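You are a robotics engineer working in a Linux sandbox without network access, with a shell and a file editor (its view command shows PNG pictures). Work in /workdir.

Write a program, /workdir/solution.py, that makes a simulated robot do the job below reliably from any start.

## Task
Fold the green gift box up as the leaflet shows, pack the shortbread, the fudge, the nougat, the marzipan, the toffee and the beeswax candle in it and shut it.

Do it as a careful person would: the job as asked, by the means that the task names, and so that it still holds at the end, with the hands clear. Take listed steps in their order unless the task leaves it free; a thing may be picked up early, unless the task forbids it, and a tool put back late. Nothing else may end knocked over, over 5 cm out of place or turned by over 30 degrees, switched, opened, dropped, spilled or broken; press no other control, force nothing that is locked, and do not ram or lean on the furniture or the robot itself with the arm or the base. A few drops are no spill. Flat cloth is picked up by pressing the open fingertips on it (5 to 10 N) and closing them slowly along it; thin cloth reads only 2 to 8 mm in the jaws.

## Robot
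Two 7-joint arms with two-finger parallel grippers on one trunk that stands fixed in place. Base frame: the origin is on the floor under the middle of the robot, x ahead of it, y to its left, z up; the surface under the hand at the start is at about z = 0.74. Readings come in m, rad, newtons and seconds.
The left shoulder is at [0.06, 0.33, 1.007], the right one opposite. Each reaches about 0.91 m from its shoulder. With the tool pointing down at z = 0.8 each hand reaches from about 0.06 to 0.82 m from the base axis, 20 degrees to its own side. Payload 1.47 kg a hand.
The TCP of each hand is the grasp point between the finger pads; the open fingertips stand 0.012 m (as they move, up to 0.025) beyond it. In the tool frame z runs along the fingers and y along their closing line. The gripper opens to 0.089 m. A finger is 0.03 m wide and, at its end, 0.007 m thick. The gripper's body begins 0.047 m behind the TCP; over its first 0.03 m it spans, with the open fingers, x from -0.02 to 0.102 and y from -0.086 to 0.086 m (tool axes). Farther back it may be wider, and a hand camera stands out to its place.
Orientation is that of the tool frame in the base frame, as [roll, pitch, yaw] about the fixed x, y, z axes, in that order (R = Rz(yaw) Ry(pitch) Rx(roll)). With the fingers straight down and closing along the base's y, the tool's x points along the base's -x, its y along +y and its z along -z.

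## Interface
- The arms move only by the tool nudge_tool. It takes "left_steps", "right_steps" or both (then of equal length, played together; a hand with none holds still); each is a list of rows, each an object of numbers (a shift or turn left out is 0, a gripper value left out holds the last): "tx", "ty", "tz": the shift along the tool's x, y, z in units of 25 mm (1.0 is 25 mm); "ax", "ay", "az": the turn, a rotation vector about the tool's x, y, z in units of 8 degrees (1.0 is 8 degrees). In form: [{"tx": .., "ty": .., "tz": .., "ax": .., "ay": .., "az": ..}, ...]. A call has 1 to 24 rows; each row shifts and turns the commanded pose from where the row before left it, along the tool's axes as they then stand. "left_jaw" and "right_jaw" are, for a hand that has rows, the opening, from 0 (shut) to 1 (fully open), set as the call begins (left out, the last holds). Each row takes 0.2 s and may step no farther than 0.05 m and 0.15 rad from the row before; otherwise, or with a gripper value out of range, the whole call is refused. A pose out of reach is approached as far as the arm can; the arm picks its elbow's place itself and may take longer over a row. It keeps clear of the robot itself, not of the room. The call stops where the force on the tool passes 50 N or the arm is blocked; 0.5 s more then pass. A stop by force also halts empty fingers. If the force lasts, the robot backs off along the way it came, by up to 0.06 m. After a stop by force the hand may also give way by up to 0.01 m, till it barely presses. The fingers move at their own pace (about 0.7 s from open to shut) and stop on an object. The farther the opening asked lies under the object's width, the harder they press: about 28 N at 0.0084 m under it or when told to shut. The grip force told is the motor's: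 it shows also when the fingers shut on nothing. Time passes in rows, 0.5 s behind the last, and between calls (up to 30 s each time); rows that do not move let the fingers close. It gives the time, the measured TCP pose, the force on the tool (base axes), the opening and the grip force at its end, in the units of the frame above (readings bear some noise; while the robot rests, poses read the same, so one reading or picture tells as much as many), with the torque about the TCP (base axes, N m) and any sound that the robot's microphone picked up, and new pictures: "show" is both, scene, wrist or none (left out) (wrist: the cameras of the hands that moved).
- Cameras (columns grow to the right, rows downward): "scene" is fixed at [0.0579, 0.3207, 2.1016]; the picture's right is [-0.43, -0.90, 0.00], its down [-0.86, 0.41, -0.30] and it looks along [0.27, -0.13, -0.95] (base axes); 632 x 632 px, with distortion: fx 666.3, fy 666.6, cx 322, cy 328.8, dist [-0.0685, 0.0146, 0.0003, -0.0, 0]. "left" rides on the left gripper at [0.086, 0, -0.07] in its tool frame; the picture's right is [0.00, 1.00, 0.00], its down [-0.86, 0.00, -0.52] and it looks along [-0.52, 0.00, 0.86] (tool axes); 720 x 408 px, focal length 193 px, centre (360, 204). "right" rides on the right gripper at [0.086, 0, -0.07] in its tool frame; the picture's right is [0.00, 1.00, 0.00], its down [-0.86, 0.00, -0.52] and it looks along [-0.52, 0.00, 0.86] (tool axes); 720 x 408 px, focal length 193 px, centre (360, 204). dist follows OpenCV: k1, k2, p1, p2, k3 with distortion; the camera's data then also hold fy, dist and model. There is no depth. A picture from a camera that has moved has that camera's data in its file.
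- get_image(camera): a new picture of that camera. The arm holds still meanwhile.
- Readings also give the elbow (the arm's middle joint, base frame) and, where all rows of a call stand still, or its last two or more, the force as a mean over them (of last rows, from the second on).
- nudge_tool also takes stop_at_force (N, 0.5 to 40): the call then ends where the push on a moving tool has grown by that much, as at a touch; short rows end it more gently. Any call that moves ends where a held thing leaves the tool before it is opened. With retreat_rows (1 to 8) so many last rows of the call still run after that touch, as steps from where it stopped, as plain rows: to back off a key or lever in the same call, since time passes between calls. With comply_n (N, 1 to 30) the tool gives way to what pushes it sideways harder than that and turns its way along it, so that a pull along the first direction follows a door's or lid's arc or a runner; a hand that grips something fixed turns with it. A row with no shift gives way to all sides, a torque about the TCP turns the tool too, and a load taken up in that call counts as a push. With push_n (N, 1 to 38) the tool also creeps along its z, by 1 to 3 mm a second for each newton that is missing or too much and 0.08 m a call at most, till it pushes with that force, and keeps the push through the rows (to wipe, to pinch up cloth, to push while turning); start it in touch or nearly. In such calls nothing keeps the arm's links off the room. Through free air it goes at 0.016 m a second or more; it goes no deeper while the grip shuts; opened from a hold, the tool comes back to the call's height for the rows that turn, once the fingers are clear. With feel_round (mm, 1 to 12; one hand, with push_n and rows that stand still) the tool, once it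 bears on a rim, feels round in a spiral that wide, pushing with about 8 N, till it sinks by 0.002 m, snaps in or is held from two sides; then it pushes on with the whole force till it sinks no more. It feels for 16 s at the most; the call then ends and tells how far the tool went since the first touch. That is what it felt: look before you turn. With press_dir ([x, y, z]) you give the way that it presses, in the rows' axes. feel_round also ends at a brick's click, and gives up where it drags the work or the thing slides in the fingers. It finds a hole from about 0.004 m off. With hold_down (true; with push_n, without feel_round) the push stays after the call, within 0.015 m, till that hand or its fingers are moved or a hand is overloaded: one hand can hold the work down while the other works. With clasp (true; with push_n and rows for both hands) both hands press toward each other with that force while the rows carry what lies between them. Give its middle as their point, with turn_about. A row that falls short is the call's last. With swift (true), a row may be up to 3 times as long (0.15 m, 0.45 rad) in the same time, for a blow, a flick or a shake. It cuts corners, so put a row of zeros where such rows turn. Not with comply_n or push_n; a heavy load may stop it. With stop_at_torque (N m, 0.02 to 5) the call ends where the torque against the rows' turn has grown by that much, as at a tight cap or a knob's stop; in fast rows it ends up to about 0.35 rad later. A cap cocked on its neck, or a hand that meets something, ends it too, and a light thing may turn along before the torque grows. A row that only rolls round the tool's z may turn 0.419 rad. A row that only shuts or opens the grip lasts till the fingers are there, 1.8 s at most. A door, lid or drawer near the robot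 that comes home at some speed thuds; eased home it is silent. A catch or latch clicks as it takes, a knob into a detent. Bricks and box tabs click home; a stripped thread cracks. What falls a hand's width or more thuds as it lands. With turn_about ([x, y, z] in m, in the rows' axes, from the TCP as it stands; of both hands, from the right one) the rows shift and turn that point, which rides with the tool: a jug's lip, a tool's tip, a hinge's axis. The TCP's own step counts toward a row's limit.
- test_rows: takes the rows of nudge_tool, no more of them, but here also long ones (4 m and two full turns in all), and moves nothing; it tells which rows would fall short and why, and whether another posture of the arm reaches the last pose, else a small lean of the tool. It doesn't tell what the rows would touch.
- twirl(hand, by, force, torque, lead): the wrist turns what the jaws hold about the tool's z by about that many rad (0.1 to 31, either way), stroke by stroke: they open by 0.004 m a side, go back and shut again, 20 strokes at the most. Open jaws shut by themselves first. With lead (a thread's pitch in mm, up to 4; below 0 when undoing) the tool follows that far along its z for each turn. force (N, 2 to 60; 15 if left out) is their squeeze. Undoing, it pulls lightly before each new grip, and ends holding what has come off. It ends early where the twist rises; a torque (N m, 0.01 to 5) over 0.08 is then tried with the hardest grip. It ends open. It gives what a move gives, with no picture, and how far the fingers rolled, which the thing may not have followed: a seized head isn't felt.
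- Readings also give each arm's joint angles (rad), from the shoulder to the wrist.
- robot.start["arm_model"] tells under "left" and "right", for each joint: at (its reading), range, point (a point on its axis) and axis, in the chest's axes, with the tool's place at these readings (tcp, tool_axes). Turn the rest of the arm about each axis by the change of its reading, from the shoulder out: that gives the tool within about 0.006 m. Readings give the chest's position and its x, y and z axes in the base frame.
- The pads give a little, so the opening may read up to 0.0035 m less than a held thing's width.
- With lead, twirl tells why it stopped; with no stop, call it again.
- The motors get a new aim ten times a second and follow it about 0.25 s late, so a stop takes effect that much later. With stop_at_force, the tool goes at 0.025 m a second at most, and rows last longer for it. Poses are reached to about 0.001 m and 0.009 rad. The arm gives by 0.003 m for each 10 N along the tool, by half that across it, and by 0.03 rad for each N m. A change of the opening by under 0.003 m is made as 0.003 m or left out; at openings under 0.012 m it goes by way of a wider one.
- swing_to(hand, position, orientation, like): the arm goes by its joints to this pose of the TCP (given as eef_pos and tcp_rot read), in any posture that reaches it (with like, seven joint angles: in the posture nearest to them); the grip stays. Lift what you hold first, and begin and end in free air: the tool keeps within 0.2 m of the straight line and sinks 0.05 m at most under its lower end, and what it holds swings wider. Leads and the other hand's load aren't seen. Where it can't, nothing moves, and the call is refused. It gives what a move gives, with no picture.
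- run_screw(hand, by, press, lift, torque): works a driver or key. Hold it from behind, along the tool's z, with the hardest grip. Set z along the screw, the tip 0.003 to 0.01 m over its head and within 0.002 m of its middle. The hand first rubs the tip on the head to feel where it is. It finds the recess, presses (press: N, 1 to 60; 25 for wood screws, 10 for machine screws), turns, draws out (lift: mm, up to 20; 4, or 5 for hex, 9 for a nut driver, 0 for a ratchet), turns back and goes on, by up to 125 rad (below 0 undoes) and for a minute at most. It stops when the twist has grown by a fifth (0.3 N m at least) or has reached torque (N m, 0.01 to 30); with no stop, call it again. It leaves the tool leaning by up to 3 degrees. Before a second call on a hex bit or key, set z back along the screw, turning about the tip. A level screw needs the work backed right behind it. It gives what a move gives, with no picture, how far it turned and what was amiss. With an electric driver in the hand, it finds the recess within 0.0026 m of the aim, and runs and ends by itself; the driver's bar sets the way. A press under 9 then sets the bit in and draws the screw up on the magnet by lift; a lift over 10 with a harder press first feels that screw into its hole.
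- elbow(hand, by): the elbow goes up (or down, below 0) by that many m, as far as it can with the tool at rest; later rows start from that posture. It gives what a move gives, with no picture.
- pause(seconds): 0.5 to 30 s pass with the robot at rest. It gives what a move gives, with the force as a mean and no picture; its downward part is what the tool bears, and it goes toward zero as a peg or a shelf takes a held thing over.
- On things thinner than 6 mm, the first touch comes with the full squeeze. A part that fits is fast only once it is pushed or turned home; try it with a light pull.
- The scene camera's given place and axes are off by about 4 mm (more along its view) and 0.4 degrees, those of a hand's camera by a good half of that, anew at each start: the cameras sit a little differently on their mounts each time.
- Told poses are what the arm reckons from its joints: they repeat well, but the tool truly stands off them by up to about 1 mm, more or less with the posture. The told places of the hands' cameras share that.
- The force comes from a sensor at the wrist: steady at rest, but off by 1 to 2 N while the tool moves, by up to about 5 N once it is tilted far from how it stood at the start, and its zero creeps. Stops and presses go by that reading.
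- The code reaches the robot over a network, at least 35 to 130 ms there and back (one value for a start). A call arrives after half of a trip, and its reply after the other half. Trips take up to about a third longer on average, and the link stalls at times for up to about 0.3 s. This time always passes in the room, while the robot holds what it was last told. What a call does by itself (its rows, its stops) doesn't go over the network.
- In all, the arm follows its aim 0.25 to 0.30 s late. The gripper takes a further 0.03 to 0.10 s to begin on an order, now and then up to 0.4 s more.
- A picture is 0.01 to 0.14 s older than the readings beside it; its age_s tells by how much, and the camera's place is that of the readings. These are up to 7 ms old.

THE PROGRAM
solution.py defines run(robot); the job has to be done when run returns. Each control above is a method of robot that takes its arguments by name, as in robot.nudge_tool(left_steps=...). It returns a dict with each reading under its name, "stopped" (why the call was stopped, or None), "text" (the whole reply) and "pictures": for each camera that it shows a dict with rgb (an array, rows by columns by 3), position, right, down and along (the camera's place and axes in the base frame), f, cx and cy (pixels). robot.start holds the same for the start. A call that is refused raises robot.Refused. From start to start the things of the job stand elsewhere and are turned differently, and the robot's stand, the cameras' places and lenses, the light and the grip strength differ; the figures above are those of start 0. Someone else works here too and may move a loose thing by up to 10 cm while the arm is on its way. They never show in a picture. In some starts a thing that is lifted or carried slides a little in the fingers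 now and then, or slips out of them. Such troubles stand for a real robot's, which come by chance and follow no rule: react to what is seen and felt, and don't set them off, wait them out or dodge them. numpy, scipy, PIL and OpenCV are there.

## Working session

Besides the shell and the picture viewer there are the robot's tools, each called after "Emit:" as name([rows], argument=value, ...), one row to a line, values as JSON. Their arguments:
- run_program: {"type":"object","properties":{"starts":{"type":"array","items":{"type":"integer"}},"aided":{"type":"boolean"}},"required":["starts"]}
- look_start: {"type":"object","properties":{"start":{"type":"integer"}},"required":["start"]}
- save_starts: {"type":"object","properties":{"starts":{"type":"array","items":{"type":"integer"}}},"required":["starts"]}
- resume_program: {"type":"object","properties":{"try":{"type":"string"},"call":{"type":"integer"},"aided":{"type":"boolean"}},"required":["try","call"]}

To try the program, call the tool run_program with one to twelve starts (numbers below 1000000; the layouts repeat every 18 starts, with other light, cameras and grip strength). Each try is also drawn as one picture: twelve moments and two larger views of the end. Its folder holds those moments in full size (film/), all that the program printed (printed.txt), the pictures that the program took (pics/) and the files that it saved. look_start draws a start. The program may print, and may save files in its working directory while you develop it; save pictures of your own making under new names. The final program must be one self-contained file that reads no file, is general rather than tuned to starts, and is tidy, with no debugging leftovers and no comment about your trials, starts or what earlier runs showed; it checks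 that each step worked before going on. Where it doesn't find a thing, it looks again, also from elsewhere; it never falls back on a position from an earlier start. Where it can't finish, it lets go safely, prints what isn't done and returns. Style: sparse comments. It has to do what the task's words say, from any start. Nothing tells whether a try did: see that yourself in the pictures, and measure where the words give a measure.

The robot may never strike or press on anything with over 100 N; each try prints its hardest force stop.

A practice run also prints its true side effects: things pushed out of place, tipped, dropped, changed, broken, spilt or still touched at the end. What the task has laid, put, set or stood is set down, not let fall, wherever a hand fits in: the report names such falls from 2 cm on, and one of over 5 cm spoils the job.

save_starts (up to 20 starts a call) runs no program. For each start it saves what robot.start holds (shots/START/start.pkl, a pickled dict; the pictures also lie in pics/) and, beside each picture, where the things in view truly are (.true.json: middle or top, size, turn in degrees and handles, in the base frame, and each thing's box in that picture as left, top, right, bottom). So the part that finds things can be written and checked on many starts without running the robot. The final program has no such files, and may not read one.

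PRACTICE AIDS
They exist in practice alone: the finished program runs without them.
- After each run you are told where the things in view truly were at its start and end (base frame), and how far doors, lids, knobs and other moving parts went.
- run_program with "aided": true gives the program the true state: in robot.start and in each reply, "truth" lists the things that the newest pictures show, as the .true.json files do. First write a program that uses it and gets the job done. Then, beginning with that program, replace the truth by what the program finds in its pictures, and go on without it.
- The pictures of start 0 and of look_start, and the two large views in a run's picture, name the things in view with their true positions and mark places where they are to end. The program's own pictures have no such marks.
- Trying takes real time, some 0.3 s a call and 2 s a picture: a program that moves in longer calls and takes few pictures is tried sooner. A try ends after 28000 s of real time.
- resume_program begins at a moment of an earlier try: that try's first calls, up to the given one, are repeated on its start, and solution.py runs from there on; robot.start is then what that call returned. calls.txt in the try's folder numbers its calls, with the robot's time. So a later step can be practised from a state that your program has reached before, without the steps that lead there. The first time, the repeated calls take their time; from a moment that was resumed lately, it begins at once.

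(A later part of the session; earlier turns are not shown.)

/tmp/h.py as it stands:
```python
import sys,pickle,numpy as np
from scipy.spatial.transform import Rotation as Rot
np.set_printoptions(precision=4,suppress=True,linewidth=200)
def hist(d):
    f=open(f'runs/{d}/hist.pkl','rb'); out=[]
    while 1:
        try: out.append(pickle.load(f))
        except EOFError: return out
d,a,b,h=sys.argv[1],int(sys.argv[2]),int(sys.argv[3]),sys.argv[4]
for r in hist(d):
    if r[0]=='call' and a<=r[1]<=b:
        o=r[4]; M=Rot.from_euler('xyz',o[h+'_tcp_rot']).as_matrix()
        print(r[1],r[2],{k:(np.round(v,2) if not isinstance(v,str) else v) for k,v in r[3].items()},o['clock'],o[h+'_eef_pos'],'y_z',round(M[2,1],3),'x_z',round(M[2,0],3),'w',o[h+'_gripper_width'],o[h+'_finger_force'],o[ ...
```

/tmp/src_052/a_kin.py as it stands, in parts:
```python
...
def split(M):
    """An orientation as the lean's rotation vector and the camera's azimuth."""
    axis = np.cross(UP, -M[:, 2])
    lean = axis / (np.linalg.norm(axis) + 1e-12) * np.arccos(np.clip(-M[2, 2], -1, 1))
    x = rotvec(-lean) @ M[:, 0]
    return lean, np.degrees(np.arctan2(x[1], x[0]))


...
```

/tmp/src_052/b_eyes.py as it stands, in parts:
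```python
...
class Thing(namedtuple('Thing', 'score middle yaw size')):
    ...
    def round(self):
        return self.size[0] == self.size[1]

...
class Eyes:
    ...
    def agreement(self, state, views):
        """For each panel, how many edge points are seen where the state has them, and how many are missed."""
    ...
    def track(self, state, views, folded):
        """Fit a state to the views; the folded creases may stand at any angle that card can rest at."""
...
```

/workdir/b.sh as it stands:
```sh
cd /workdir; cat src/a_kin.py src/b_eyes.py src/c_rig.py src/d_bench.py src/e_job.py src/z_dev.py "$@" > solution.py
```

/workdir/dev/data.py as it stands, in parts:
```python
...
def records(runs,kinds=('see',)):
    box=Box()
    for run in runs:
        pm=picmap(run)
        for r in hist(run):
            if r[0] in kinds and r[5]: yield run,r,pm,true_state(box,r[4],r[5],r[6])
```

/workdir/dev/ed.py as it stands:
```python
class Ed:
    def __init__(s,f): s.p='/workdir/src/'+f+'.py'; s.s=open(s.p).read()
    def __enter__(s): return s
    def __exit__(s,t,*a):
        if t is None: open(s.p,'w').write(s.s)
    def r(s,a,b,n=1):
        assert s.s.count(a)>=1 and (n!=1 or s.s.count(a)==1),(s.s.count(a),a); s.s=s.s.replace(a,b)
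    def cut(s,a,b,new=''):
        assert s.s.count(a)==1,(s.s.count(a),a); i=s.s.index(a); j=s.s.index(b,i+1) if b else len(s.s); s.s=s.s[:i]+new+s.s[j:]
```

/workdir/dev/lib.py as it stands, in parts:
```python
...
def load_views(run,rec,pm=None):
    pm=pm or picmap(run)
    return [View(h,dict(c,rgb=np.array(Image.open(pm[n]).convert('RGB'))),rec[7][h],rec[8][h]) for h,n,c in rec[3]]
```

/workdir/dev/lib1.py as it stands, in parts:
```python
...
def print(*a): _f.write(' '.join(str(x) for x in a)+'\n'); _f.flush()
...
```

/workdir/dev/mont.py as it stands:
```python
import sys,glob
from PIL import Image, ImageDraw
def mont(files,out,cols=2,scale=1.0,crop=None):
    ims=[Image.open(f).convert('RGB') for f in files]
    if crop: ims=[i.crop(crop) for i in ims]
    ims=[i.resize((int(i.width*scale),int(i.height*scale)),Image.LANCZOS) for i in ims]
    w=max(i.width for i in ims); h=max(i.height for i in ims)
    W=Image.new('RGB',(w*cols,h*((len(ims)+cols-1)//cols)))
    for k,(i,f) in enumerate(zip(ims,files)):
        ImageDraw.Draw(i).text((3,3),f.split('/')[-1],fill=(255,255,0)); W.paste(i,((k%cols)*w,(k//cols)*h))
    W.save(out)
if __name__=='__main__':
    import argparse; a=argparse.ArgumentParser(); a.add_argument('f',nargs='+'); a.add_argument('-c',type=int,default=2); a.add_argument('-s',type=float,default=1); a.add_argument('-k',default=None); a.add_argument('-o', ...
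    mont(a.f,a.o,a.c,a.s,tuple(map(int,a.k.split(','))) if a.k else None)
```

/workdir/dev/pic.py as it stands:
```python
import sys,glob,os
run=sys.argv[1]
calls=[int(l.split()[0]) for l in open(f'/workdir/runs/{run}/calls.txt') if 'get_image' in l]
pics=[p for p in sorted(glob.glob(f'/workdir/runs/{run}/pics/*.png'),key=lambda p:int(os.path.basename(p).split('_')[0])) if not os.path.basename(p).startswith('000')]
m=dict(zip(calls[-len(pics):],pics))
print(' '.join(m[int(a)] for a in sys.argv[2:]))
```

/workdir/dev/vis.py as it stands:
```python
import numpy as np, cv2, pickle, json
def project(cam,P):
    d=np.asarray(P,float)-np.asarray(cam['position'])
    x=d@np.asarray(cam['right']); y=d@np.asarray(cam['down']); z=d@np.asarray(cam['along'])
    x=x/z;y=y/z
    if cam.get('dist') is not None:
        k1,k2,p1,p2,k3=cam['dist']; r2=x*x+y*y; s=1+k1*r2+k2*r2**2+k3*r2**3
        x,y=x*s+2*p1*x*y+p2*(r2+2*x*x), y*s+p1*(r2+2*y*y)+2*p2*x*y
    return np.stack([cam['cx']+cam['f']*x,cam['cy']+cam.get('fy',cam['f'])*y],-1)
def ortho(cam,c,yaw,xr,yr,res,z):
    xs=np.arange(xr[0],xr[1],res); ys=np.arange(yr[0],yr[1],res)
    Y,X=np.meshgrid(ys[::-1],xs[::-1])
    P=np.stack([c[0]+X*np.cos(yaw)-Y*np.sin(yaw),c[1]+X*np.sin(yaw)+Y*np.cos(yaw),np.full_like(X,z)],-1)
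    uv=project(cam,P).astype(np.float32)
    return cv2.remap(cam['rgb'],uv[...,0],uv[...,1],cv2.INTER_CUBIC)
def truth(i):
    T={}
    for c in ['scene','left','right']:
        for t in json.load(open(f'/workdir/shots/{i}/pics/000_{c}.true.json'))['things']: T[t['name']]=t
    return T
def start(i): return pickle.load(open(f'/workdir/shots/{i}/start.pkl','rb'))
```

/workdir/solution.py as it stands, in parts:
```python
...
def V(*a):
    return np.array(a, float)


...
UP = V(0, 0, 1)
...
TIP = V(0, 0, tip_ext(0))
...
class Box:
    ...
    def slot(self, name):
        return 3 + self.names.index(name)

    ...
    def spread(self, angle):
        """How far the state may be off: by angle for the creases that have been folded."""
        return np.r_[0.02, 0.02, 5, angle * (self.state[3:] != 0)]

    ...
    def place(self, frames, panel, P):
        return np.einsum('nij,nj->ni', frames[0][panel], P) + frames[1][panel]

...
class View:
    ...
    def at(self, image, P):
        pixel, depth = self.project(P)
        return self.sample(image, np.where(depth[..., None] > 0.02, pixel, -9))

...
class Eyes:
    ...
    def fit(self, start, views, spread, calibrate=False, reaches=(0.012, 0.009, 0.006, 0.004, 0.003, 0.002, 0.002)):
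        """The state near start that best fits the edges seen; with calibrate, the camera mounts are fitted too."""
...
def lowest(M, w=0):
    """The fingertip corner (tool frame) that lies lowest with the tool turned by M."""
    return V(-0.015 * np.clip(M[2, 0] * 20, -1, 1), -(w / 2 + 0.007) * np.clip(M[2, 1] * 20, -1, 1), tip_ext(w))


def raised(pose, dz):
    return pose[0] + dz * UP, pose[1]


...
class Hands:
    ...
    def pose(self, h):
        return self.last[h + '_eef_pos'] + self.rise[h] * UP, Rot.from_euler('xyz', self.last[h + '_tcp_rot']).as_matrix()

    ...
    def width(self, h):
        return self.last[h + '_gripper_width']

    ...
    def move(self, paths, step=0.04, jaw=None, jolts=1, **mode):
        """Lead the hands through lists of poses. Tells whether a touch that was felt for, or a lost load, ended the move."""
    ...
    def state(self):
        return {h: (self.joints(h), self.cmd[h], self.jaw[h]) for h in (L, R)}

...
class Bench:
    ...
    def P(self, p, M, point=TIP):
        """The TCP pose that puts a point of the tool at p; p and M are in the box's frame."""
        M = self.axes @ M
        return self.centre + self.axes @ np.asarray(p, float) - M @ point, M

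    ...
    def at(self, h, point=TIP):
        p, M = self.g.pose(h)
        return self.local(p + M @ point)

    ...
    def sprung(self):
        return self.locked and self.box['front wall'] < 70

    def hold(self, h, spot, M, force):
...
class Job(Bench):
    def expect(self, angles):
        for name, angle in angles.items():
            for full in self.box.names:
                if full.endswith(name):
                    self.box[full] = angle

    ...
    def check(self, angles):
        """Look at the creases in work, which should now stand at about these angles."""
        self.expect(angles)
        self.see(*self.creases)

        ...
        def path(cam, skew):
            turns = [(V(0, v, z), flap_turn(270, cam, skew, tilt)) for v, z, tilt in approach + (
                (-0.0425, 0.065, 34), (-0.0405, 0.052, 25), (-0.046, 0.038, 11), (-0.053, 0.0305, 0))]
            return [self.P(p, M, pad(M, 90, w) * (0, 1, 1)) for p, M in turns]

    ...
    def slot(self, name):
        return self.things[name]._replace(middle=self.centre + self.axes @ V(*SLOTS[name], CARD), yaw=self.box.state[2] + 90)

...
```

```bash
cd /workdir; python /tmp/h.py 057_start125 421 433 right | cut -c1-220; python dev/mont.py $(python dev/pic.py 057_start125 427 428 433) $(python dev/pic.py 057_start143 415) -c 2 -s 1.3; ls dev; for r in 052 056 057; do grep -h -A7 "grip 0.05[268] " runs/${r}_start*/log.txt | grep -E "grip| set " | cut -c1-100; done
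```

```text
422 nudge_tool {'stop_at_force': np.int64(8)} 659.9 [0.4975, -0.0447, 0.7673] y_z 0.003 x_z 0.344 w 0.072 0.1 [-0.7, -0.3, -1.0] 
423 nudge_tool {'right_jaw': np.float64(0.6)} 661.4 [0.4975, -0.0447, 0.7676] y_z 0.003 x_z 0.344 w 0.0564 12.7 [-0.9, -0.4, -0.7] 
424 nudge_tool {} 662.7 [0.4972, -0.0447, 0.8324] y_z 0.003 x_z 0.344 w 0.0564 12.7 [-0.7, -0.5, -1.4] 
425 swing_to {'hand': 'right', 'position': array([ 0.5 , -0.04,  0.83]), 'like': array([ 0.67,  0.3 ,  0.  ,  2.12, -0.54,  0.66,  1.62]), 'orientation': array([ 3.14, -0.35, -0.52])} 664.0 [0.4978, -0.0438, 0.8332] y_z 
426 nudge_tool {'right_jaw': np.float64(0.6)} 666.2 [0.4486, -0.0075, 0.8325] y_z -0.004 x_z 0.34 w 0.0564 12.4 [-0.8, -0.5, -0.5] 
429 nudge_tool {} 668.9 [0.436, 0.1427, 0.7977] y_z 0.001 x_z 0.342 w 0.0564 12.4 [-1.0, -0.2, -0.5] 
430 nudge_tool {'stop_at_force': np.int64(5)} 670.5 [0.4359, 0.1436, 0.7893] y_z -0.001 x_z 0.342 w 0.0564 12.4 [-0.8, 0.0, -0.3] stopped in row 5 (right hand): the force
431 nudge_tool {'right_jaw': np.float64(0.74)} 671.8 [0.4361, 0.1423, 0.7888] y_z -0.001 x_z 0.342 w 0.066 0.1 [-1.0, -0.5, -0.5] 
432 nudge_tool {} 673.5 [0.4356, 0.1424, 0.85] y_z 0.001 x_z 0.342 w 0.066 0.1 [-0.9, -0.3, -0.2] 
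data.py
dbg3.py
e1.py
e10.py
e11.py
e12.py
e13.py
e14.py
e15.py
e16.py
e17.py
e18.py
e19.py
e2.py
e20.py
e21.py
e22.py
e23.py
e24.py
e3.py
e4.py
e5.py
e6.py
e7.py
e8.py
e9.py
ed.py
fake.py
fence.py
fitc.py
fold3.py
kin.py
kin3.py
lib.py
lib0.py
lib1.py
lib2.py
mkres.py
mont.py
off.py
ov.py
pic.py
rig3.py
sum.sh
t1.py
t2.py
t3.py
t4.py
tcarve.py
tcol.py
tfind.py
tgeo.py
tsearch.py
tsee.py
tspot.py
tsprung.py
vis.py
why.py
why2.py
why3.py
#410 grip 0.056 0.0564 11.4 t=667.6 r p=[-147.5 -161.2    6.6] F=[-0.4 -0.   0.3]  
#416 set 0.0564 11.1 t=676.5 r p=[ 1.8 34.2  9.2] F=[0.  0.  0.4]  
#397 grip 0.056 0.0544 10.0 t=611.3 r p=[ -87.  -292.7    6.2] F=[-0.1 -0.2  0.2]  
#403 set 0.0544 10.3 t=621.2 r p=[ 3.7 33.1  8.6] F=[-0.5 -0.2  0.8]  
#392 grip 0.056 0.0547 11.3 t=594.9 r p=[-148.  -202.5    0.3] F=[-0.3 -0.1  0.7]  
#398 set 0.0547 12.0 t=602.7 r p=[11.8 32.6  3.1] F=[0.4 0.1 0.5]  
#360 grip 0.056 0.0549 10.9 t=554.0 r p=[-175.5 -175.5    2.9] F=[-0.  -0.1  0.2]  
#369 set 0.0543 10.3 t=586.3 r p=[-0.4 33.7  6.1] F=[-0.1 -0.2  0.2]  
#383 grip 0.058 0.0568 10.2 t=614.7 r p=[  48.9 -225.8    2.8] F=[0.3 0.1 0.2]  
#390 set 0.0568 10.8 t=623.4 r p=[42.8 30.   5.8] F=[-0.1  0.   0. ]  
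#513 grip 0.056 0.0547 9.4 t=732.6 r p=[-104.8 -214.8   -0.2] F=[-0.  -0.4  3.2]  
#519 set 0.0547 8.3 t=740.3 r p=[ 3.1 32.5  2.9] F=[-0.3 -0.9  2.5]  
#534 grip 0.058 0.0568 8.5 t=774.9 r p=[  79.1 -240.9    3.5] F=[0.1 0.3 0.4]  
#540 set 0.0568 7.8 t=782.7 r p=[43.5 29.2  6.6] F=[ 0.4 -0.1 -0.2]  
#367 grip 0.056 0.0549 9.7 t=551.1 r p=[-166.9 -165.2    0.4] F=[ 0.5 -0.2  0.5]  
#373 set 0.0549 10.2 t=559.9 r p=[ 1.5 32.8  3.2] F=[-0.3  0.5  0.8]  
#345 grip 0.058 0.0595 19.7 t=521.8 r p=[-132.5  -82.5    7.1] F=[-0.2 -0.1  0.4]  
#351 set 0.0595 19.5 t=529.1 r p=[-49.8  30.2  10.3] F=[ 0.5 -0.1  1.1]  
#367 grip 0.056 0.0557 14.1 t=561.0 r p=[ -40.7 -132.4    6.9] F=[-0.8 -0.2  3.1]  
#373 set 0.0557 14.2 t=571.6 r p=[ 1.7 33.7 10.1] F=[0.3 0.2 0.2]  
#333 grip 0.058 0.0596 15.9 t=495.4 r p=[ -55.7 -270.7    6.4] F=[0.  0.  0.4]  
#340 set 0.0596 16.9 t=505.3 r p=[-51.9  30.8   9.8] F=[-0.4 -0.1  1.7]  
#373 grip 0.056 0.0549 9.8 t=545.8 r p=[-108.5 -210.1   -0. ] F=[-0.1  0.4 -0.1]  
#379 set 0.0549 9.8 t=553.7 r p=[-8.6 33.   2.9] F=[0.3 0.2 0.5]  
#394 grip 0.058 0.0563 10.0 t=588.3 r p=[  87.  -230.4    5.3] F=[ 0.2 -0.2  0.4]  
#400 set 0.0563 10.3 t=595.9 r p=[43.  29.3  8.6] F=[-0.2  0.1  0.8]  
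#375 grip 0.058 0.0595 22.0 t=551.0 r p=[ -18.  -126.3    5.4] F=[ 0.   0.1 -0. ]  
#381 set 0.0595 21.8 t=559.0 r p=[-51.1  31.8   8.7] F=[ 0.1 -0.1  0.3]  
#417 grip 0.056 0.0557 11.8 t=656.7 r p=[-149.8 -165.5    3.4] F=[-0.1 -0.4  0. ]  
#423 set 0.0557 11.2 t=664.7 r p=[ 1.1 33.3  6.2] F=[-0.1  0.   0.1]  
#390 grip 0.056 0.0559 13.1 t=656.6 r p=[-115.6 -102.     6.8] F=[-0.1 -0.1  0.2]  
#396 set 0.0559 13.3 t=666.6 r p=[ 2.2 31.6  9.6] F=[-0.3 -0.1  1.1]  
#369 grip 0.056 0.0549 10.1 t=559.6 r p=[-159.6 -168.6   -0.4] F=[0.1 0.3 0.3]  
#375 set 0.0549 10.1 t=568.3 r p=[ 1.8 32.7  2.7] F=[0.4 0.4 0.5]  
#341 grip 0.058 0.06 27.1 t=507.3 r p=[ -11.3 -201.9    5.5] F=[-0.9 -0.1  3.4]  
#348 set 0.06 27.3 t=520.4 r p=[-52.   30.1   8.7] F=[0.1 0.1 0.1]  
#348 grip 0.058 0.0595 21.8 t=513.9 r p=[-133.4  -92.1    5.7] F=[-0.  -0.1  0.2]  
#354 set 0.0595 21.7 t=521.9 r p=[-51.6  30.5   9.1] F=[-0.2 -0.3  1.2]  
#368 grip 0.056 0.0549 10.5 t=547.4 r p=[ -37.  -143.8   -0.8] F=[-0.5 -0.4  0.6]  
#374 set 0.0549 11.1 t=555.5 r p=[ 2.2 34.   2.1] F=[-0.1  0.3  0.7]  
#342 grip 0.058 0.0595 16.2 t=516.5 r p=[ -68.5 -274.7    6.4] F=[-0.3  0.  -0.2]  
#358 grip 0.058 0.06 16.5 t=547.0 r p=[ -69.8 -281.1    5.8] F=[-0.2  0.2  0.2]  
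#364 set 0.06 16.8 t=556.9 r p=[-51.8  31.4   9.1] F=[-0.2 -0.3  1. ]  
#355 grip 0.058 0.0596 16.2 t=515.5 r p=[ -63.1 -139.2    5.6] F=[-0.  -0.1  0.2]  
#361 set 0.0596 16.0 t=523.3 r p=[-50.9  30.9   8.8] F=[-0.  -0.2  1.4]  
#392 grip 0.056 0.0549 12.6 t=590.4 r p=[-101.  -206.8   -0.1] F=[-0.  -0.2  0.1]  
#398 set 0.0549 12.9 t=599.7 r p=[ 3.3 33.2  2.9] F=[-0.1  0.2  0.2]  
#423 grip 0.058 0.0564 12.7 t=661.4 r p=[  87.  -166.1    4.7] F=[-0.3  0.   0.1]  
#430 set 0.0564 12.4 t=670.5 r p=[43.  31.3 26.4] F=[0.  0.5 0.2]  
#359 grip 0.056 0.055 9.5 t=578.1 r p=[-152.  -164.4    0.3] F=[-0.4 -0.8  1.8]  
#365 set 0.055 8.6 t=588.1 r p=[ 0.9 33.7  3.3] F=[-1.  -1.   2.7]  
#389 grip 0.056 0.0547 11.5 t=579.7 r p=[-107.2 -205.6    0.6] F=[ 0.1 -0.3  0.2]  
#395 set 0.0547 12.1 t=588.8 r p=[ 1.1 32.8  3. ] F=[-0.1  0.   0.3]  
#411 grip 0.058 0.0568 10.9 t=625.3 r p=[  76.7 -228.7    4.2] F=[-0.1 -0.3 -0.3]  
#417 set 0.0568 11.2 t=633.2 r p=[42.8 32.1 24.1] F=[-0.5  0.5  1.2]  
```

View /workdir/pics/m.png

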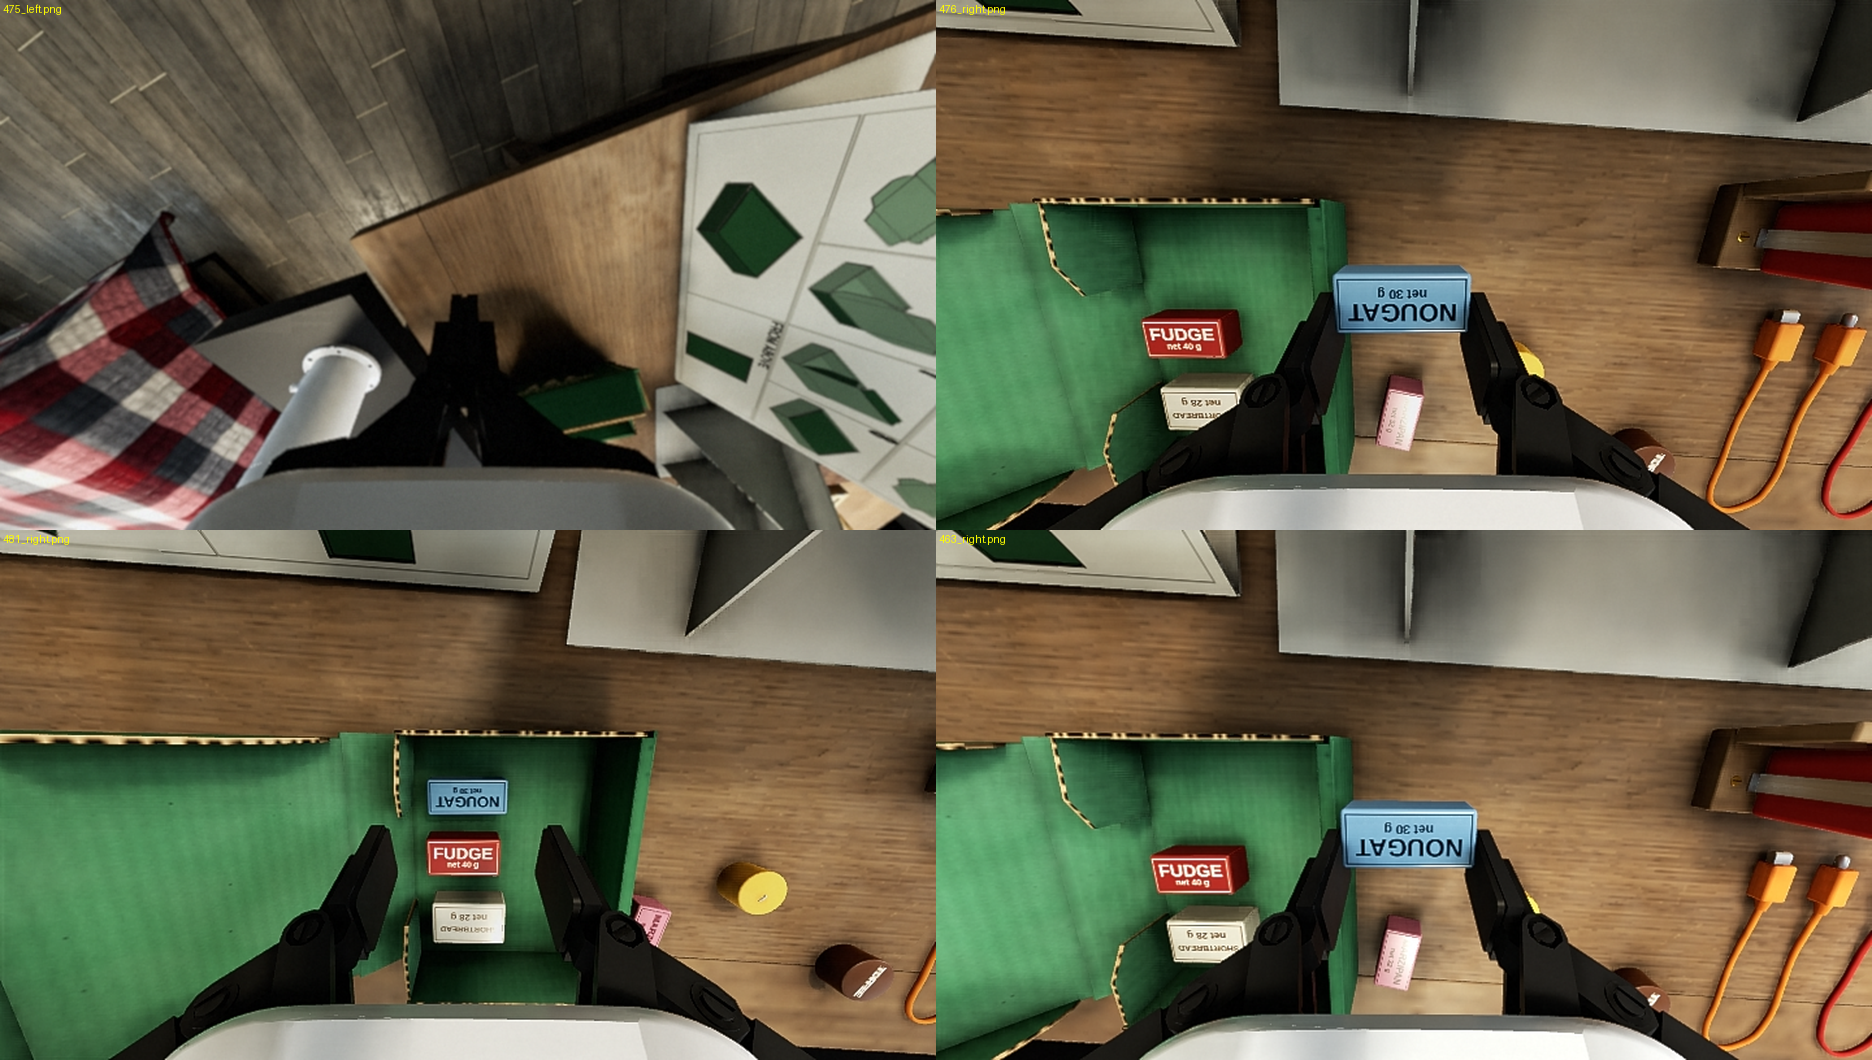

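```bash
cd /workdir; cp -r src /tmp/src_057; cat dev/tsee.py; cat dev/off.py | head -60; grep -n "spread" src/*.py | cut -c1-170; grep -n "locked" src/*.py dev/mkres.py dev/fake.py | cut -c1-170
```

```text
import sys; sys.path.insert(0,'/workdir/dev')
from data import *
import time
def short(n): return n if ' ' not in n else ''.join(w[0] for w in n.split()) + ('g' if 'wing' in n else '')
def one(run):
    out=[]; E=Eyes(start(0)); box=E.box
    for _,r,pm,x in records([run]):
        if r[2]=='survey' or r[1]>LIM.get(run,999): continue
        views=load_views(run,r,pm); E.mount=r[7]; prior=r[4].copy()
        for n in r[2]:
            if 'side' in n and len(r[2])==1:
                for e in(' front ear',' back ear'): prior[box.slot(n.split()[0]+e)]=-37
        box.state=prior; t=time.time(); st=E.track(prior,views,r[2]); e=st-x; ag=E.agreement(st,views).sum(1)
        ang=' '.join(f'{short(n)}={x[i]:.0f}({e[i]:+.0f})' for n in box.names for i in [box.slot(n)] if abs(e[i])>4.5 and (n in r[6] or n=='base'))
        out.append((run,r[1],r[2],ag,e[:3]*(1000,1000,1),ang,time.time()-t))
    return out
LIM={'038_start8':150,'038_start1':140,'038_start7':165,'038_start12':165}
if __name__=='__main__':
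    from multiprocessing import Pool
    runs=sys.argv[1:] or [f'038_start{i}' for i in(13,3,1,7,8,12)]
    with Pool(2) as p: R_=sum(p.map(one,runs,1),[])
    for r in R_:
        if np.abs(r[4][:2]).max()>2.2 or abs(r[4][2])>.8 or r[5] or r[3][0]<3*r[3][1]: print(r[0][4:],r[1],r[2],r[3].round(),r[4].round(1),r[5])
    e=np.array([r[4] for r in R_]); print(len(e),'rms',np.sqrt((np.clip(e,-5,5)**2).mean(0)),'t',np.mean([r[6] for r in R_]),'ratio',np.median([r[3][1]/r[3][0] for r in R_]))
import sys,os,pickle; sys.path.insert(0,'/workdir/dev')
import numpy as np, fake
from scipy.spatial.transform import Rotation as Rot
def load(run,k=-1):
    H=pickle.load(open(f'/workdir/runs/{run}/hist.pkl','rb')); o=H[k][3]
    os.makedirs('/tmp/off',exist_ok=True); os.chdir('/tmp/off')
    G={}; exec(compile(open('/workdir/solution.py').read(),'solution.py','exec'),G)
    f=fake.Fake(int(run.split('start')[1])%18)
    for h in f.arm:
        f.q[h]=np.array(o[h+'_joint angles']); f.w[h]=o[h+'_gripper_width']
        f.cmd[h]=(np.array(o[h+'_eef_pos']),Rot.from_euler('xyz',o[h+'_tcp_rot']).as_matrix())
    f.start=dict(f.start,**o)
    return G,f,H
src/b_eyes.py:106:    def spread(self, angle):
src/b_eyes.py:246:        state = self.fit(state, views, self.box.spread(4))
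src/b_eyes.py:252:                state = self.fit(best, views, self.box.spread(3))
src/b_eyes.py:255:    def fit(self, start, views, spread, calibrate=False, reaches=(0.012, 0.009, 0.006, 0.004, 0.003, 0.002, 0.002)):
src/b_eyes.py:260:        sigma = np.r_[spread, np.tile([0.002] * 3 + [0.004] * 3, 2) * calibrate]
src/d_bench.py:99:        box.state = eyes.fit(eyes.search(views + first, 0.27, 60), views, box.spread(0))
src/d_bench.py:111:            box.state = eyes.fit(eyes.search(views[2:], 0.15, 30), views, box.spread(0), calibrate=True)
src/d_bench.py:16:        self.moored, self.locked, self.fallen = {}, False, None
src/d_bench.py:157:            if self.locked and not self.sprung():
src/d_bench.py:238:        return self.locked and self.box['front wall'] < 70
src/d_bench.py:242:        # An arm that gives by much more than this counts as blocked.
src/e_job.py:42:                    self.locked = False
src/e_job.py:225:        self.locked = bool(box['front wall'] > 80 and box['wall top'] + box['inner wall'] > 150)
src/e_job.py:226:        return self.locked
src/e_job.py:301:        h, out, far, high, force = (R, 270, 0.1503, 0.0494, 36 if self.locked else 5) if tray else (L, 90, 0.125, 0.0015, 5)
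dev/mkres.py:32:    CALLS[0] = n; j.locked = j.box['front wall'] > 80
```

```bash
cd /workdir; cat dev/data.py; cat dev/mkres.py; python - <<'E'
import sys; sys.path.insert(0,'dev')
from ed import Ed
with Ed('b_eyes') as e:
    e.r("""THINGS = {""","""LOCKED = {'front wall': 89.5, 'wall top': 88, 'inner wall': 91.5, 'front ear': 89.5, 'side': 89.5}
THINGS = {""")
    e.r("""        self.state = np.zeros(3 + len(panels))
""","""        self.state, self.locked = np.zeros(3 + len(panels)), False
""")
    e.r('''    def spread(self, angle):
        """How far the state may be off: by angle for the creases that have been folded."""
        return np.r_[0.02, 0.02, 5, angle * (self.state[3:] != 0)]
''','''    def spread(self, state, angle):
        """How far a state may be off: by angle for the creases that have been folded and that the lock does not hold."""
        held = tuple(LOCKED) if self.locked and state[self.slot('front wall')] > 80 else ()
        return np.r_[0.02, 0.02, 5, [angle * (self[name] != 0 and not name.endswith(held)) for name in self.names]]
''')
    e.r("self.fit(state, views, self.box.spread(4))","self.fit(state, views, 4)")
    e.r("self.fit(best, views, self.box.spread(3))","self.fit(best, views, 3)")
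    e.r("def fit(self, start, views, spread, calibrate=False, reaches=(0.012, 0.009, 0.006, 0.004, 0.003, 0.002, 0.002)):","def fit(self, start, views, play=0, calibrate=False):")
    e.r("np.r_[spread, np.tile","np.r_[box.spread(start, play), np.tile")
    e.r("for reach in reaches:","for reach in (0.012, 0.009, 0.006, 0.004, 0.003, 0.002, 0.002):")
with Ed('d_bench') as e:
    e.r("views, box.spread(0))","views)")
    e.r("views, box.spread(0), calibrate","views, calibrate")
    e.r("self.moored, self.locked, self.fallen = {}, False, None","self.moored, self.fallen = {}, None")
    e.r("if self.locked and not self.sprung()","if box.locked and not self.sprung()")
    e.r("return self.locked and self.box","return self.box.locked and self.box")
    e.r("g.move({h: [raised(pose, 0.04), raised(pose, 0.006)]})","g.move({h: [raised(pose, 0.04)] + landing(raised(pose, 0.006))})")
with Ed('c_rig') as e:
    e.r('''def beside_gripper(''','''def landing(pose):
    """The end of a way down, in ever shorter steps."""
    return [raised(pose, dz) for dz in (0.016, 0.005, 0)]


def beside_gripper(''')
with Ed('e_job') as e:
    e.r("                    self.locked = False","                    self.box.locked = False")
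    e.r("""        self.check(dict(zip(('front wall', 'wall top', 'inner wall', 'front ear', 'side'), (90, 82, 98, 90, 89) if latched else (51, 8, 61, 82, 85))))
        self.locked = bool(box['front wall'] > 80 and box['wall top'] + box['inner wall'] > 150)
        return self.locked
""","""        self.check(LOCKED if latched else dict(zip(LOCKED, (51, 8, 61, 82, 85))))
        box.locked = bool(box['front wall'] > 80 and box['wall top'] + box['inner wall'] > 150)
        if box.locked:
            self.expect(LOCKED)
        return box.locked
""")
    e.r("36 if self.locked else 5","36 if self.box.locked else 5")
    e.r("g.move({h: [self.P(hinge + o * (length + 0.004) + 0.005 * UP, M, tip)]})","g.move({h: landing(self.P(hinge + o * (length + 0.004) + 0.005 * UP, M, tip))}, step=0.025)")
    e.r("""        g.move({h: [self.P(p + (length + 0.011) * UP, M)] * 2 + [self.P(p + 0.01 * UP, M, V(lowest(M)[0], 0, TIP[2]))]}, jaw={h: 0}, step=0.02)
""","""        beside = self.P(p + 0.01 * UP, M, V(lowest(M)[0], 0, TIP[2]))
        g.move({h: [self.P(p + (length + 0.011) * UP, M)] * 2 + landing(beside)}, jaw={h: 0}, step=0.02)
""")
    e.r("g.move({h: [at(-58)]}, step=0.025)","g.move({h: landing(at(-58))}, step=0.025)")
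    e.r("g.move({L: [raised(pose, 0.008)]})","g.move({L: landing(raised(pose, 0.008))})")
    e.r("'shortbread': (-0.052, 0.03), 'fudge': (0.002, 0.033), 'nougat': (0.052, 0.03),","'shortbread': (-0.052, 0.028), 'fudge': (0.002, 0.033), 'nougat': (0.052, 0.027),")
    e.r("'toffee': (-0.05, -0.031), 'beeswax candle': (0.053, -0.031)","'toffee': (-0.05, -0.032), 'beeswax candle': (0.053, -0.032)")
    e.r("""        g.move({h: [raised(place, 0.008), raised(place, 0.004), raised(place, 0.002), place]}, step=0.004, stop_at_force=5)
        self.rep(h, f"set {g.width(h)} {g.last[h + '_finger_force']}")  # DEV
""","""        # An early touch may be that of a finger on a wall.
        high, inward = 0.028, self.axes @ V(0, -0.005 * np.sign(self.at(h)[1]), 0)
        for p in (place[0], place[0] + inward):
            g.move({h: [(p + z * UP, place[1]) for z in (high, 0.008, 0.004, 0.002, 0)]}, step=0.004, stop_at_force=5)
            self.rep(h, f"set {g.width(h)} {g.last[h + '_finger_force']}")  # DEV
            high = g.pose(h)[0][2] - p[2]
            if high < 0.01:
                break
""")
E
sed -i 's/j.locked = /j.box.locked = /' dev/mkres.py; sh b.sh; python -m py_compile solution.py
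```

```text
from lib import *
def true_state(box,prior,TRUTH,FRESH):
    x=prior.copy(); b=TRUTH['green gift box']
    for n in box.names:
        if n in FRESH and (prior[box.slot(n)] or abs(TRUTH[n]['now'])>3): x[box.slot(n)]=TRUTH[n]['now']
    x[:3]=*b['centre'][:2],b['yaw']
    if b['tilt']>5:
        x[:2]-=HALF_V*(1-np.cos(D(b['tilt'])))*az(b['yaw']+90)[:2]; x[box.slot('base')]=b['tilt']; x[box.slot('back wall')]=0
    return x
def records(runs,kinds=('see',)):
    box=Box()
    for run in runs:
        pm=picmap(run)
        for r in hist(run):
            if r[0] in kinds and r[5]: yield run,r,pm,true_state(box,r[4],r[5],r[6])
"""mkres.py RUN:CALL ... -> /tmp/res.py"""
import sys,pickle,base64,zlib; sys.path.insert(0,'/workdir/dev')
from lib import *
S={}
for a in sys.argv[1:]:
    run,n=a.split(':'); n=int(n); H=hist(run)
    see=[r for r in H if r[0]=='see' and r[1]<=n][-1]; job=[r for r in H if r[0]=='job' and r[1]<=n][-1]
    if job[1]!=n:
        for r in H:
            if r[0]=='spot' and job[1]<r[1]<=n and r[9][0]>.42: job[2][r[2]]=r[9]
    st=pickle.load(open(f"/workdir/shots/{int(run.split('start')[1]) if os.path.exists('/workdir/shots/'+run.split('start')[1]) else int(run.split('start')[1]) % 18}/start.pkl",'rb'))
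    clock=[float(l.split()[1]) for l in open(f'/workdir/runs/{run}/calls.txt') if l.split()[0]==str(n)][0]
    S[clock]=({k:st[k] for k in ('arm_model','chest axes','chest position')},see[7],see[8],job,n)
open('/tmp/res.py','w').write(f'''

def resumed(robot):
    import base64, zlib
    S = pickle.loads(zlib.decompress(base64.b64decode({base64.b64encode(zlib.compress(pickle.dumps(S)))!r})))
    extra, mount, gain, rec, n = S[min(S, key=lambda c: abs(c - robot.start['clock']))]
    robot.start.update(extra)
    j = Job.__new__(Job)
    j.robot, j.g, j.eyes = robot, Hands(robot), Eyes.__new__(Eyes)
    j.eyes.box, j.eyes.mount, j.eyes.gain = Box(), mount, gain
    j.box, g = j.eyes.box, j.g
    _, _, things, j.held, (g.fence, g.slopes), g.cmd, g.jaw, g.zero, j.box.state = rec[:9]
    j.chosen, j.spoilt, j.fallen = None, [], None
    if len(rec) > 9: g.rise = rec[9]
    if rec[1] != n: j.held, g.cmd, g.jaw = None, {{h: g.pose(h) for h in (L, R)}}, {{h: g.width(h) for h in (L, R)}}
    j.things = {{k: Thing(*t) for k, t in things.items()}}
    j.last_seen, j.doing, j.creases = j.box.state.copy(), '', ['near side']
    j.moored = {{k: j.box.state[:3].copy() for k in MOORINGS}}
    CALLS[0] = n; j.locked = j.box['front wall'] > 80
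    learn(robot.start)
    note('resumed', n, robot.start['clock'])
    return j
''')
```

```bash
cd /workdir; cat dev/lib.py | head -40; cat > dev/tpin.py <<'E'
import sys; sys.path.insert(0,'/workdir/dev')
from data import *
import glob
def one(run):
    out=[]; E=Eyes(start(0)); box=E.box
    for _,r,pm,x in records([run]):
        prior=r[4].copy()
        if r[2]=='survey' or prior[box.slot('front wall')]<80 or prior[box.slot('wall top')]<70: continue
        E.mount=r[7]; views=load_views(run,r,pm); row=[]
        for lock in (0,1):
            box.state=prior.copy(); box.locked=lock
            if lock:
                for n in box.names:
                    for k,a in LOCKED.items():
                        if n.endswith(k): box[n]=a
            st=E.track(box.state,views,r[2]); row.append(np.r_[(st-x)[:3]*(1000,1000,1),E.agreement(st,views).sum(1)])
        out.append((run,r[1],r[2],20<prior[box.slot('back wall')]<60,row))
    return out
if __name__=='__main__':
    from multiprocessing import Pool
    runs=[f.split('/')[-1] for f in sorted(glob.glob(f'/workdir/runs/{sys.argv[1]}_start*'))]
    with Pool(2) as p: R_=sum(p.map(one,runs,1),[])
    for r in R_:
        if np.abs(r[4][1][:2]).max()>2.5 or r[4][1][3]<3*max(20,r[4][1][4]): print(r[0][4:],r[1],r[2] if len(r[2])<4 else 'all',r[3],r[4][0].round(1),r[4][1].round(1))
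    for pk in (0,1):
        e=np.array([r[4] for r in R_ if r[3]==pk]); print(pk,len(e),np.sqrt((e[:,:,:3]**2).mean(0)).round(2).tolist(),np.abs(e[:,:,:3]).max(0).round(1).tolist())
E
export OMP_NUM_THREADS=1; time python dev/tpin.py 057
```

```text
import sys,os,glob; sys.path.insert(0,'/workdir/dev')
import numpy as np
np.set_printoptions(precision=3,suppress=True,linewidth=220)
for _f in sorted(glob.glob('/workdir/src/[ab]*.py')): exec(compile(open(_f).read(),_f,'exec'))
from vis import start, truth
def overlay(box,state,view,S=2):
    im=cv2.resize(np.uint8(view.picture['rgb']),None,fx=S,fy=S,interpolation=cv2.INTER_CUBIC)
    panel,_,px,n,d=box.edges(state,view); off,plain=view.find_edges(px,n,8)
    for p,o,pl,dd in zip(px,off,plain,d):
        c=(0,255,255) if abs(o)<1.3+0.0012*view.f/dd else (255,0,0) if pl else (255,255,0)
        cv2.circle(im,tuple(np.round(((p+.5)*S-.5)*8).astype(int)),int(5*S+2),c,-1,cv2.LINE_AA,3)
    return im

import pickle
from PIL import Image
def hist(run):
    out=[]
    with open(f'/workdir/runs/{run}/hist.pkl','rb') as f:
        while True:
            try: out.append(pickle.load(f))
            except EOFError: return out
def picmap(run):
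    calls=[int(l.split()[0]) for l in open(f'/workdir/runs/{run}/calls.txt') if 'get_image' in l]
    pics=[p for p in sorted(glob.glob(f'/workdir/runs/{run}/pics/*.png'),key=lambda p:int(os.path.basename(p).split('_')[0])) if not os.path.basename(p).startswith('000')]
    return dict(zip(calls,pics))
def load_views(run,rec,pm=None):
    pm=pm or picmap(run)
    return [View(h,dict(c,rgb=np.array(Image.open(pm[n]).convert('RGB'))),rec[7][h],rec[8][h]) for h,n,c in rec[3]]
start100 413 () True [ 0.4  1.5  0.2 67.6 20.2] [ 0.5  1.   0.2 62.3 23.3]
start100 433 () True [-0.1 -3.2 -0.5 61.8  9.4] [ 1.7 -1.2  0.1 58.5  9.2]
start120 252 () False [ -0.5  -2.5  -0.3 152.7  12.2] [ -0.8  -2.6  -0.4 187.    9.5]
start120 260 ('base', 'back wall') False [ -0.3  -3.9  -0.3 177.6  13.8] [ -1.1  -4.1  -0.5 173.6  11. ]
start120 265 () False [ -0.6  -3.   -0.5 209.3  27.7] [ -0.4  -3.   -0.4 210.   24.9]
start120 269 () False [ -0.9  -2.8  -0.5 140.4  22.9] [ -1.7  -2.9  -0.7 145.9  19.2]
start120 283 ('far wing',) False [ -1.8  -2.5  -0.3 138.4  15.3] [ -1.9  -2.5  -0.3 142.6  18.3]
start120 312 () False [  0.5  -2.7   0.1 243.5  18. ] [  0.3  -2.8   0.  244.1  19. ]
start120 317 () False [ -0.2  -2.8  -0.1 169.7  30.9] [  0.   -2.8  -0.  170.9  30.5]
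start120 329 ('tuck',) False [  0.4  -2.4   0.1 146.2  15.1] [  0.5  -2.5   0.1 144.1  13.2]
start120 334 () False [  0.6  -2.1   0.  198.9  16.5] [  0.8  -3.1   0.1 192.8  16.5]
start120 376 () True [-4.  -3.9 -0.4 69.  12.4] [-0.1  0.8  0.6 57.  19.8]
start120 474 () True [ -0.2  -2.   -0.2 143.8  31.3] [ -0.   -2.7  -0.2 139.   31.4]
start121 386 () True [ 0.5 -7.5 -0.3 84.7  6.4] [ 0.8  0.8  0.1 52.3 11.4]
start121 470 () True [  0.3  -2.7   0.1 109.5  41.2] [  0.1  -2.2   0.1 104.4  41.3]
start123 248 ('base', 'back wall') False [ -0.   -2.3   0.1 175.    6.2] [ -0.4  -2.6  -0.  172.9   8.4]
start123 382 () True [-1.  -4.5 -0.1 63.8  1.1] [ 0.9  1.3  0.3 58.7  3.2]
start123 422 () True [-0.4 -1.8  0.2 61.3 16.2] [-0.3 -0.6  0.3 59.1 17. ]
start123 465 () True [-4.1  0.1 -0.7 40.7 11.5] [-3.   0.9 -0.3 42.5 10.4]
start124 264 ('base', 'back wall') False [ -0.1  -1.8  -0.  173.1   8. ] [  0.3  -2.5   0.  170.9   6.5]
start125 337 () False [  0.1  -1.5  -0.5 154.3  51.5] [  0.1  -1.5  -0.5 151.4  51.4]
start125 349 ('tuck',) False [  0.6  -1.8  -0.4 124.7  47.3] [  0.5  -1.6  -0.4 124.5  46. ]
start125 375 () True [-1.   0.9 -0.5 55.7 12.3] [ 0.6  0.3 -0.3 53.  11.4]
start125 396 () True [ 1.1  1.3 -0.2 89.7 33.8] [ 0.5  1.1 -0.1 89.4 31.5]
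start125 449 () True [ 0.2  0.9  0.6 60.6 36.2] [ 0.   0.3  0.6 57.8 37. ]
start125 471 () True [  0.6  -1.1   0.5 215.8  54.4] [  1.5   0.3   0.8 174.1  64. ]
start128 364 () True [  0.   -0.    0.3 127.6  50.6] [  0.1  -0.3   0.2 124.4  49.1]
start129 344 () True [ 0.3 -1.  -0.4 60.7  3.2] [ 1.1  0.9  0.2 57.5 11.2]
start129 365 () True [ 0.  -0.8 -0.1 61.7 11.3] [-0.2  0.4 -0.1 55.7 14. ]
start129 386 () True [-0.4 -0.9 -0.2 52.5  8.2] [ 0.6 -0.6  0.1 45.8  7.9]
start129 405 () True [-0.4 -1.2 -0.3 50.9  9. ] [-0.5 -0.6 -0.3 44.9 11.5]
start129 444 () True [-0.5 -0.  -0.2 58.9 13.1] [-0.9  1.2 -0.2 57.5 15.1]
start129 460 () True [  0.5  -2.2  -0.2 121.5  11.8] [  0.5  -2.5  -0.3 116.6  11.5]
start136 248 ('base', 'back wall') False [ -1.1  -2.7  -0.4 159.8   7.7] [ -1.9  -2.5  -0.6 160.4  19. ]
start136 304 () False [  0.7  -1.1  -0.1 149.4  47.1] [  0.7  -1.2  -0.1 149.4  50.7]
start136 316 ('tuck',) False [  1.2  -1.2   0.3 126.1  45.4] [  1.   -1.    0.3 125.5  47.7]
start136 342 () True [-1.4 -1.7 -0.5 47.9  4.3] [ 0.2 -0.3 -0.1 44.3  9.1]
start136 384 () True [ 0.7 -0.7  0.1 60.1 13.8] [ 1.  -0.5  0.2 57.7 16.4]
start136 406 () True [ 0.1 -1.6 -0.1 58.8 14.3] [-0.1 -0.3 -0.1 57.2 20.8]
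start136 426 () True [-0.8  2.3 -0.2 53.  10.1] [ 0.4  0.6 -0.2 51.6  9.2]
start136 446 () True [-0.5  2.4 -0.1 59.8 13.1] [ 0.   0.8 -0.2 54.9 10.4]
start143 329 () False [  2.1  -2.4   0.3 233.8  19.1] [  1.7  -2.7   0.2 229.6  19.5]
start143 345 ('tuck',) False [ -0.1  -2.4   0.  135.   43.6] [  0.1  -2.8   0.1 129.9  42. ]
start143 495 () True [-1.4 -0.3 -0.1 97.9 43.8] [-3.1 -0.4 -0.6 95.9 49.9]
start92 247 ('base', 'back wall') False [ -0.   -2.8  -0.2 168.9  15.4] [ -0.8  -2.9  -0.4 158.1  13.4]
start92 315 ('tuck',) False [ -0.6  -2.7   0.1 137.6  34. ] [ -0.3  -3.    0.1 138.5  31. ]
start92 320 () False [ -0.2  -2.4   0.1 167.8   7.2] [ -0.3  -2.7   0.2 175.6   9.3]
start92 365 () True [-0.4 -2.8  0.1 82.6 34.6] [-0.8 -2.1  0.2 82.2 34.8]
0 226 [[0.72, 1.37, 0.29], [0.82, 1.35, 0.29]] [[2.1, 3.9, 0.8], [2.1, 4.1, 1.0]]
1 110 [[1.11, 2.62, 0.34], [0.83, 1.02, 0.33]] [[5.8, 7.9, 1.4], [3.1, 2.7, 0.9]]
real	1m24.427s
user	2m39.913s
sys	0m0.957s
```

```bash
cd /workdir; python dev/mont.py $(python dev/pic.py 057_start129 404 405) $(python dev/pic.py 057_start123 465) $(python dev/pic.py 057_start125 449) -c 2 -s 1.2; for s in 121 125; do grep -B3 -A6 -E "^#(406|449) see" runs/057_start$s/log.txt | cut -c1-140; done
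```

```text
#400 spot1 marzipan 0.86 local [-122.  -214.5    0. ] 114.0 err [-0.5 -0.5] 0 tilt 0 z [0.74, 0.759]
#402 grip 0.028 0.028 16.6 t=617.5 r p=[-122.4 -213.2    3.1] F=[ 0.1  0.1 -0.3]  
arrange right score 1.00 cost 0.00 0 moves 1 -90.0
#406 see () t=620.9 agree=[93. 65.] d=[-0.2  3.1  0.4] err [ 0.3 -4.5  0.1] base=1 fw=89(+11) wt=88 iw=92(+6) bw=38? tuck=53(-6) ns=89(+5) n
arrange left score 1.00 cost 0.00 0 moves 1 80.0
#409 see ['base', 'front wall', 'wall top', 'inner wall', 'back wall', 'lid', 'tuck', 'near side', 'near front ear', 'near back ear', 'near 
#411 set 0.028 16.5 t=633.6 r p=[  1.7 -29.2   6.2] F=[-0.1  0.1  1.6]  
#414 spot1 marzipan 0.79 local [  1.5 -26.9   3. ] 100.0 err [-0.2  2.4] 0 tilt 0 z [0.743, 0.762]
STEP packing the toffee ('toffee',)
arrange right score 1.00 cost 0.00 0 moves 1 -175.0
#443 spot1 marzipan 0.87 local [ -66.  -116.9    0. ] 172.0 err [-0.  -0.5] 0 tilt 0 z [0.74, 0.759]
#445 grip 0.028 0.0296 23.7 t=697.5 r p=[ -66.8 -117.7    7.1] F=[-0.1 -0.3  0.3]  
arrange right score 1.00 cost 0.00 0 moves 1 -90.0
#449 see () t=702.1 agree=[61. 36.] d=[-0.8 -0.6 -0.2] err [0.2 0.9 0.6] fw=89(-5) wt=88 iw=91(+7) bw=41? tuck=53 ns=89 nfe=90 nbe=90? nwg=9
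arrange left score 1.00 cost 0.00 0 moves 1 85.0
#452 see ['base', 'front wall', 'wall top', 'inner wall', 'back wall', 'lid', 'tuck', 'near side', 'near front ear', 'near back ear', 'near 
   stopped: stopped in row 8 (right hand): the force on the tool changed by as much as was asked; the commanded pose now lies on the row's l
#454 set 0.0293 23.2 t=731.6 r p=[  1.6 -31.5  10.5] F=[ 0.3 -0.4  0.9]  
#457 spot1 marzipan 0.79 local [  1.2 -26.9   3. ] 94.0 err [-0.2  4.6] 0 tilt 0 z [0.743, 0.762]
STEP packing the toffee ('toffee',)
```

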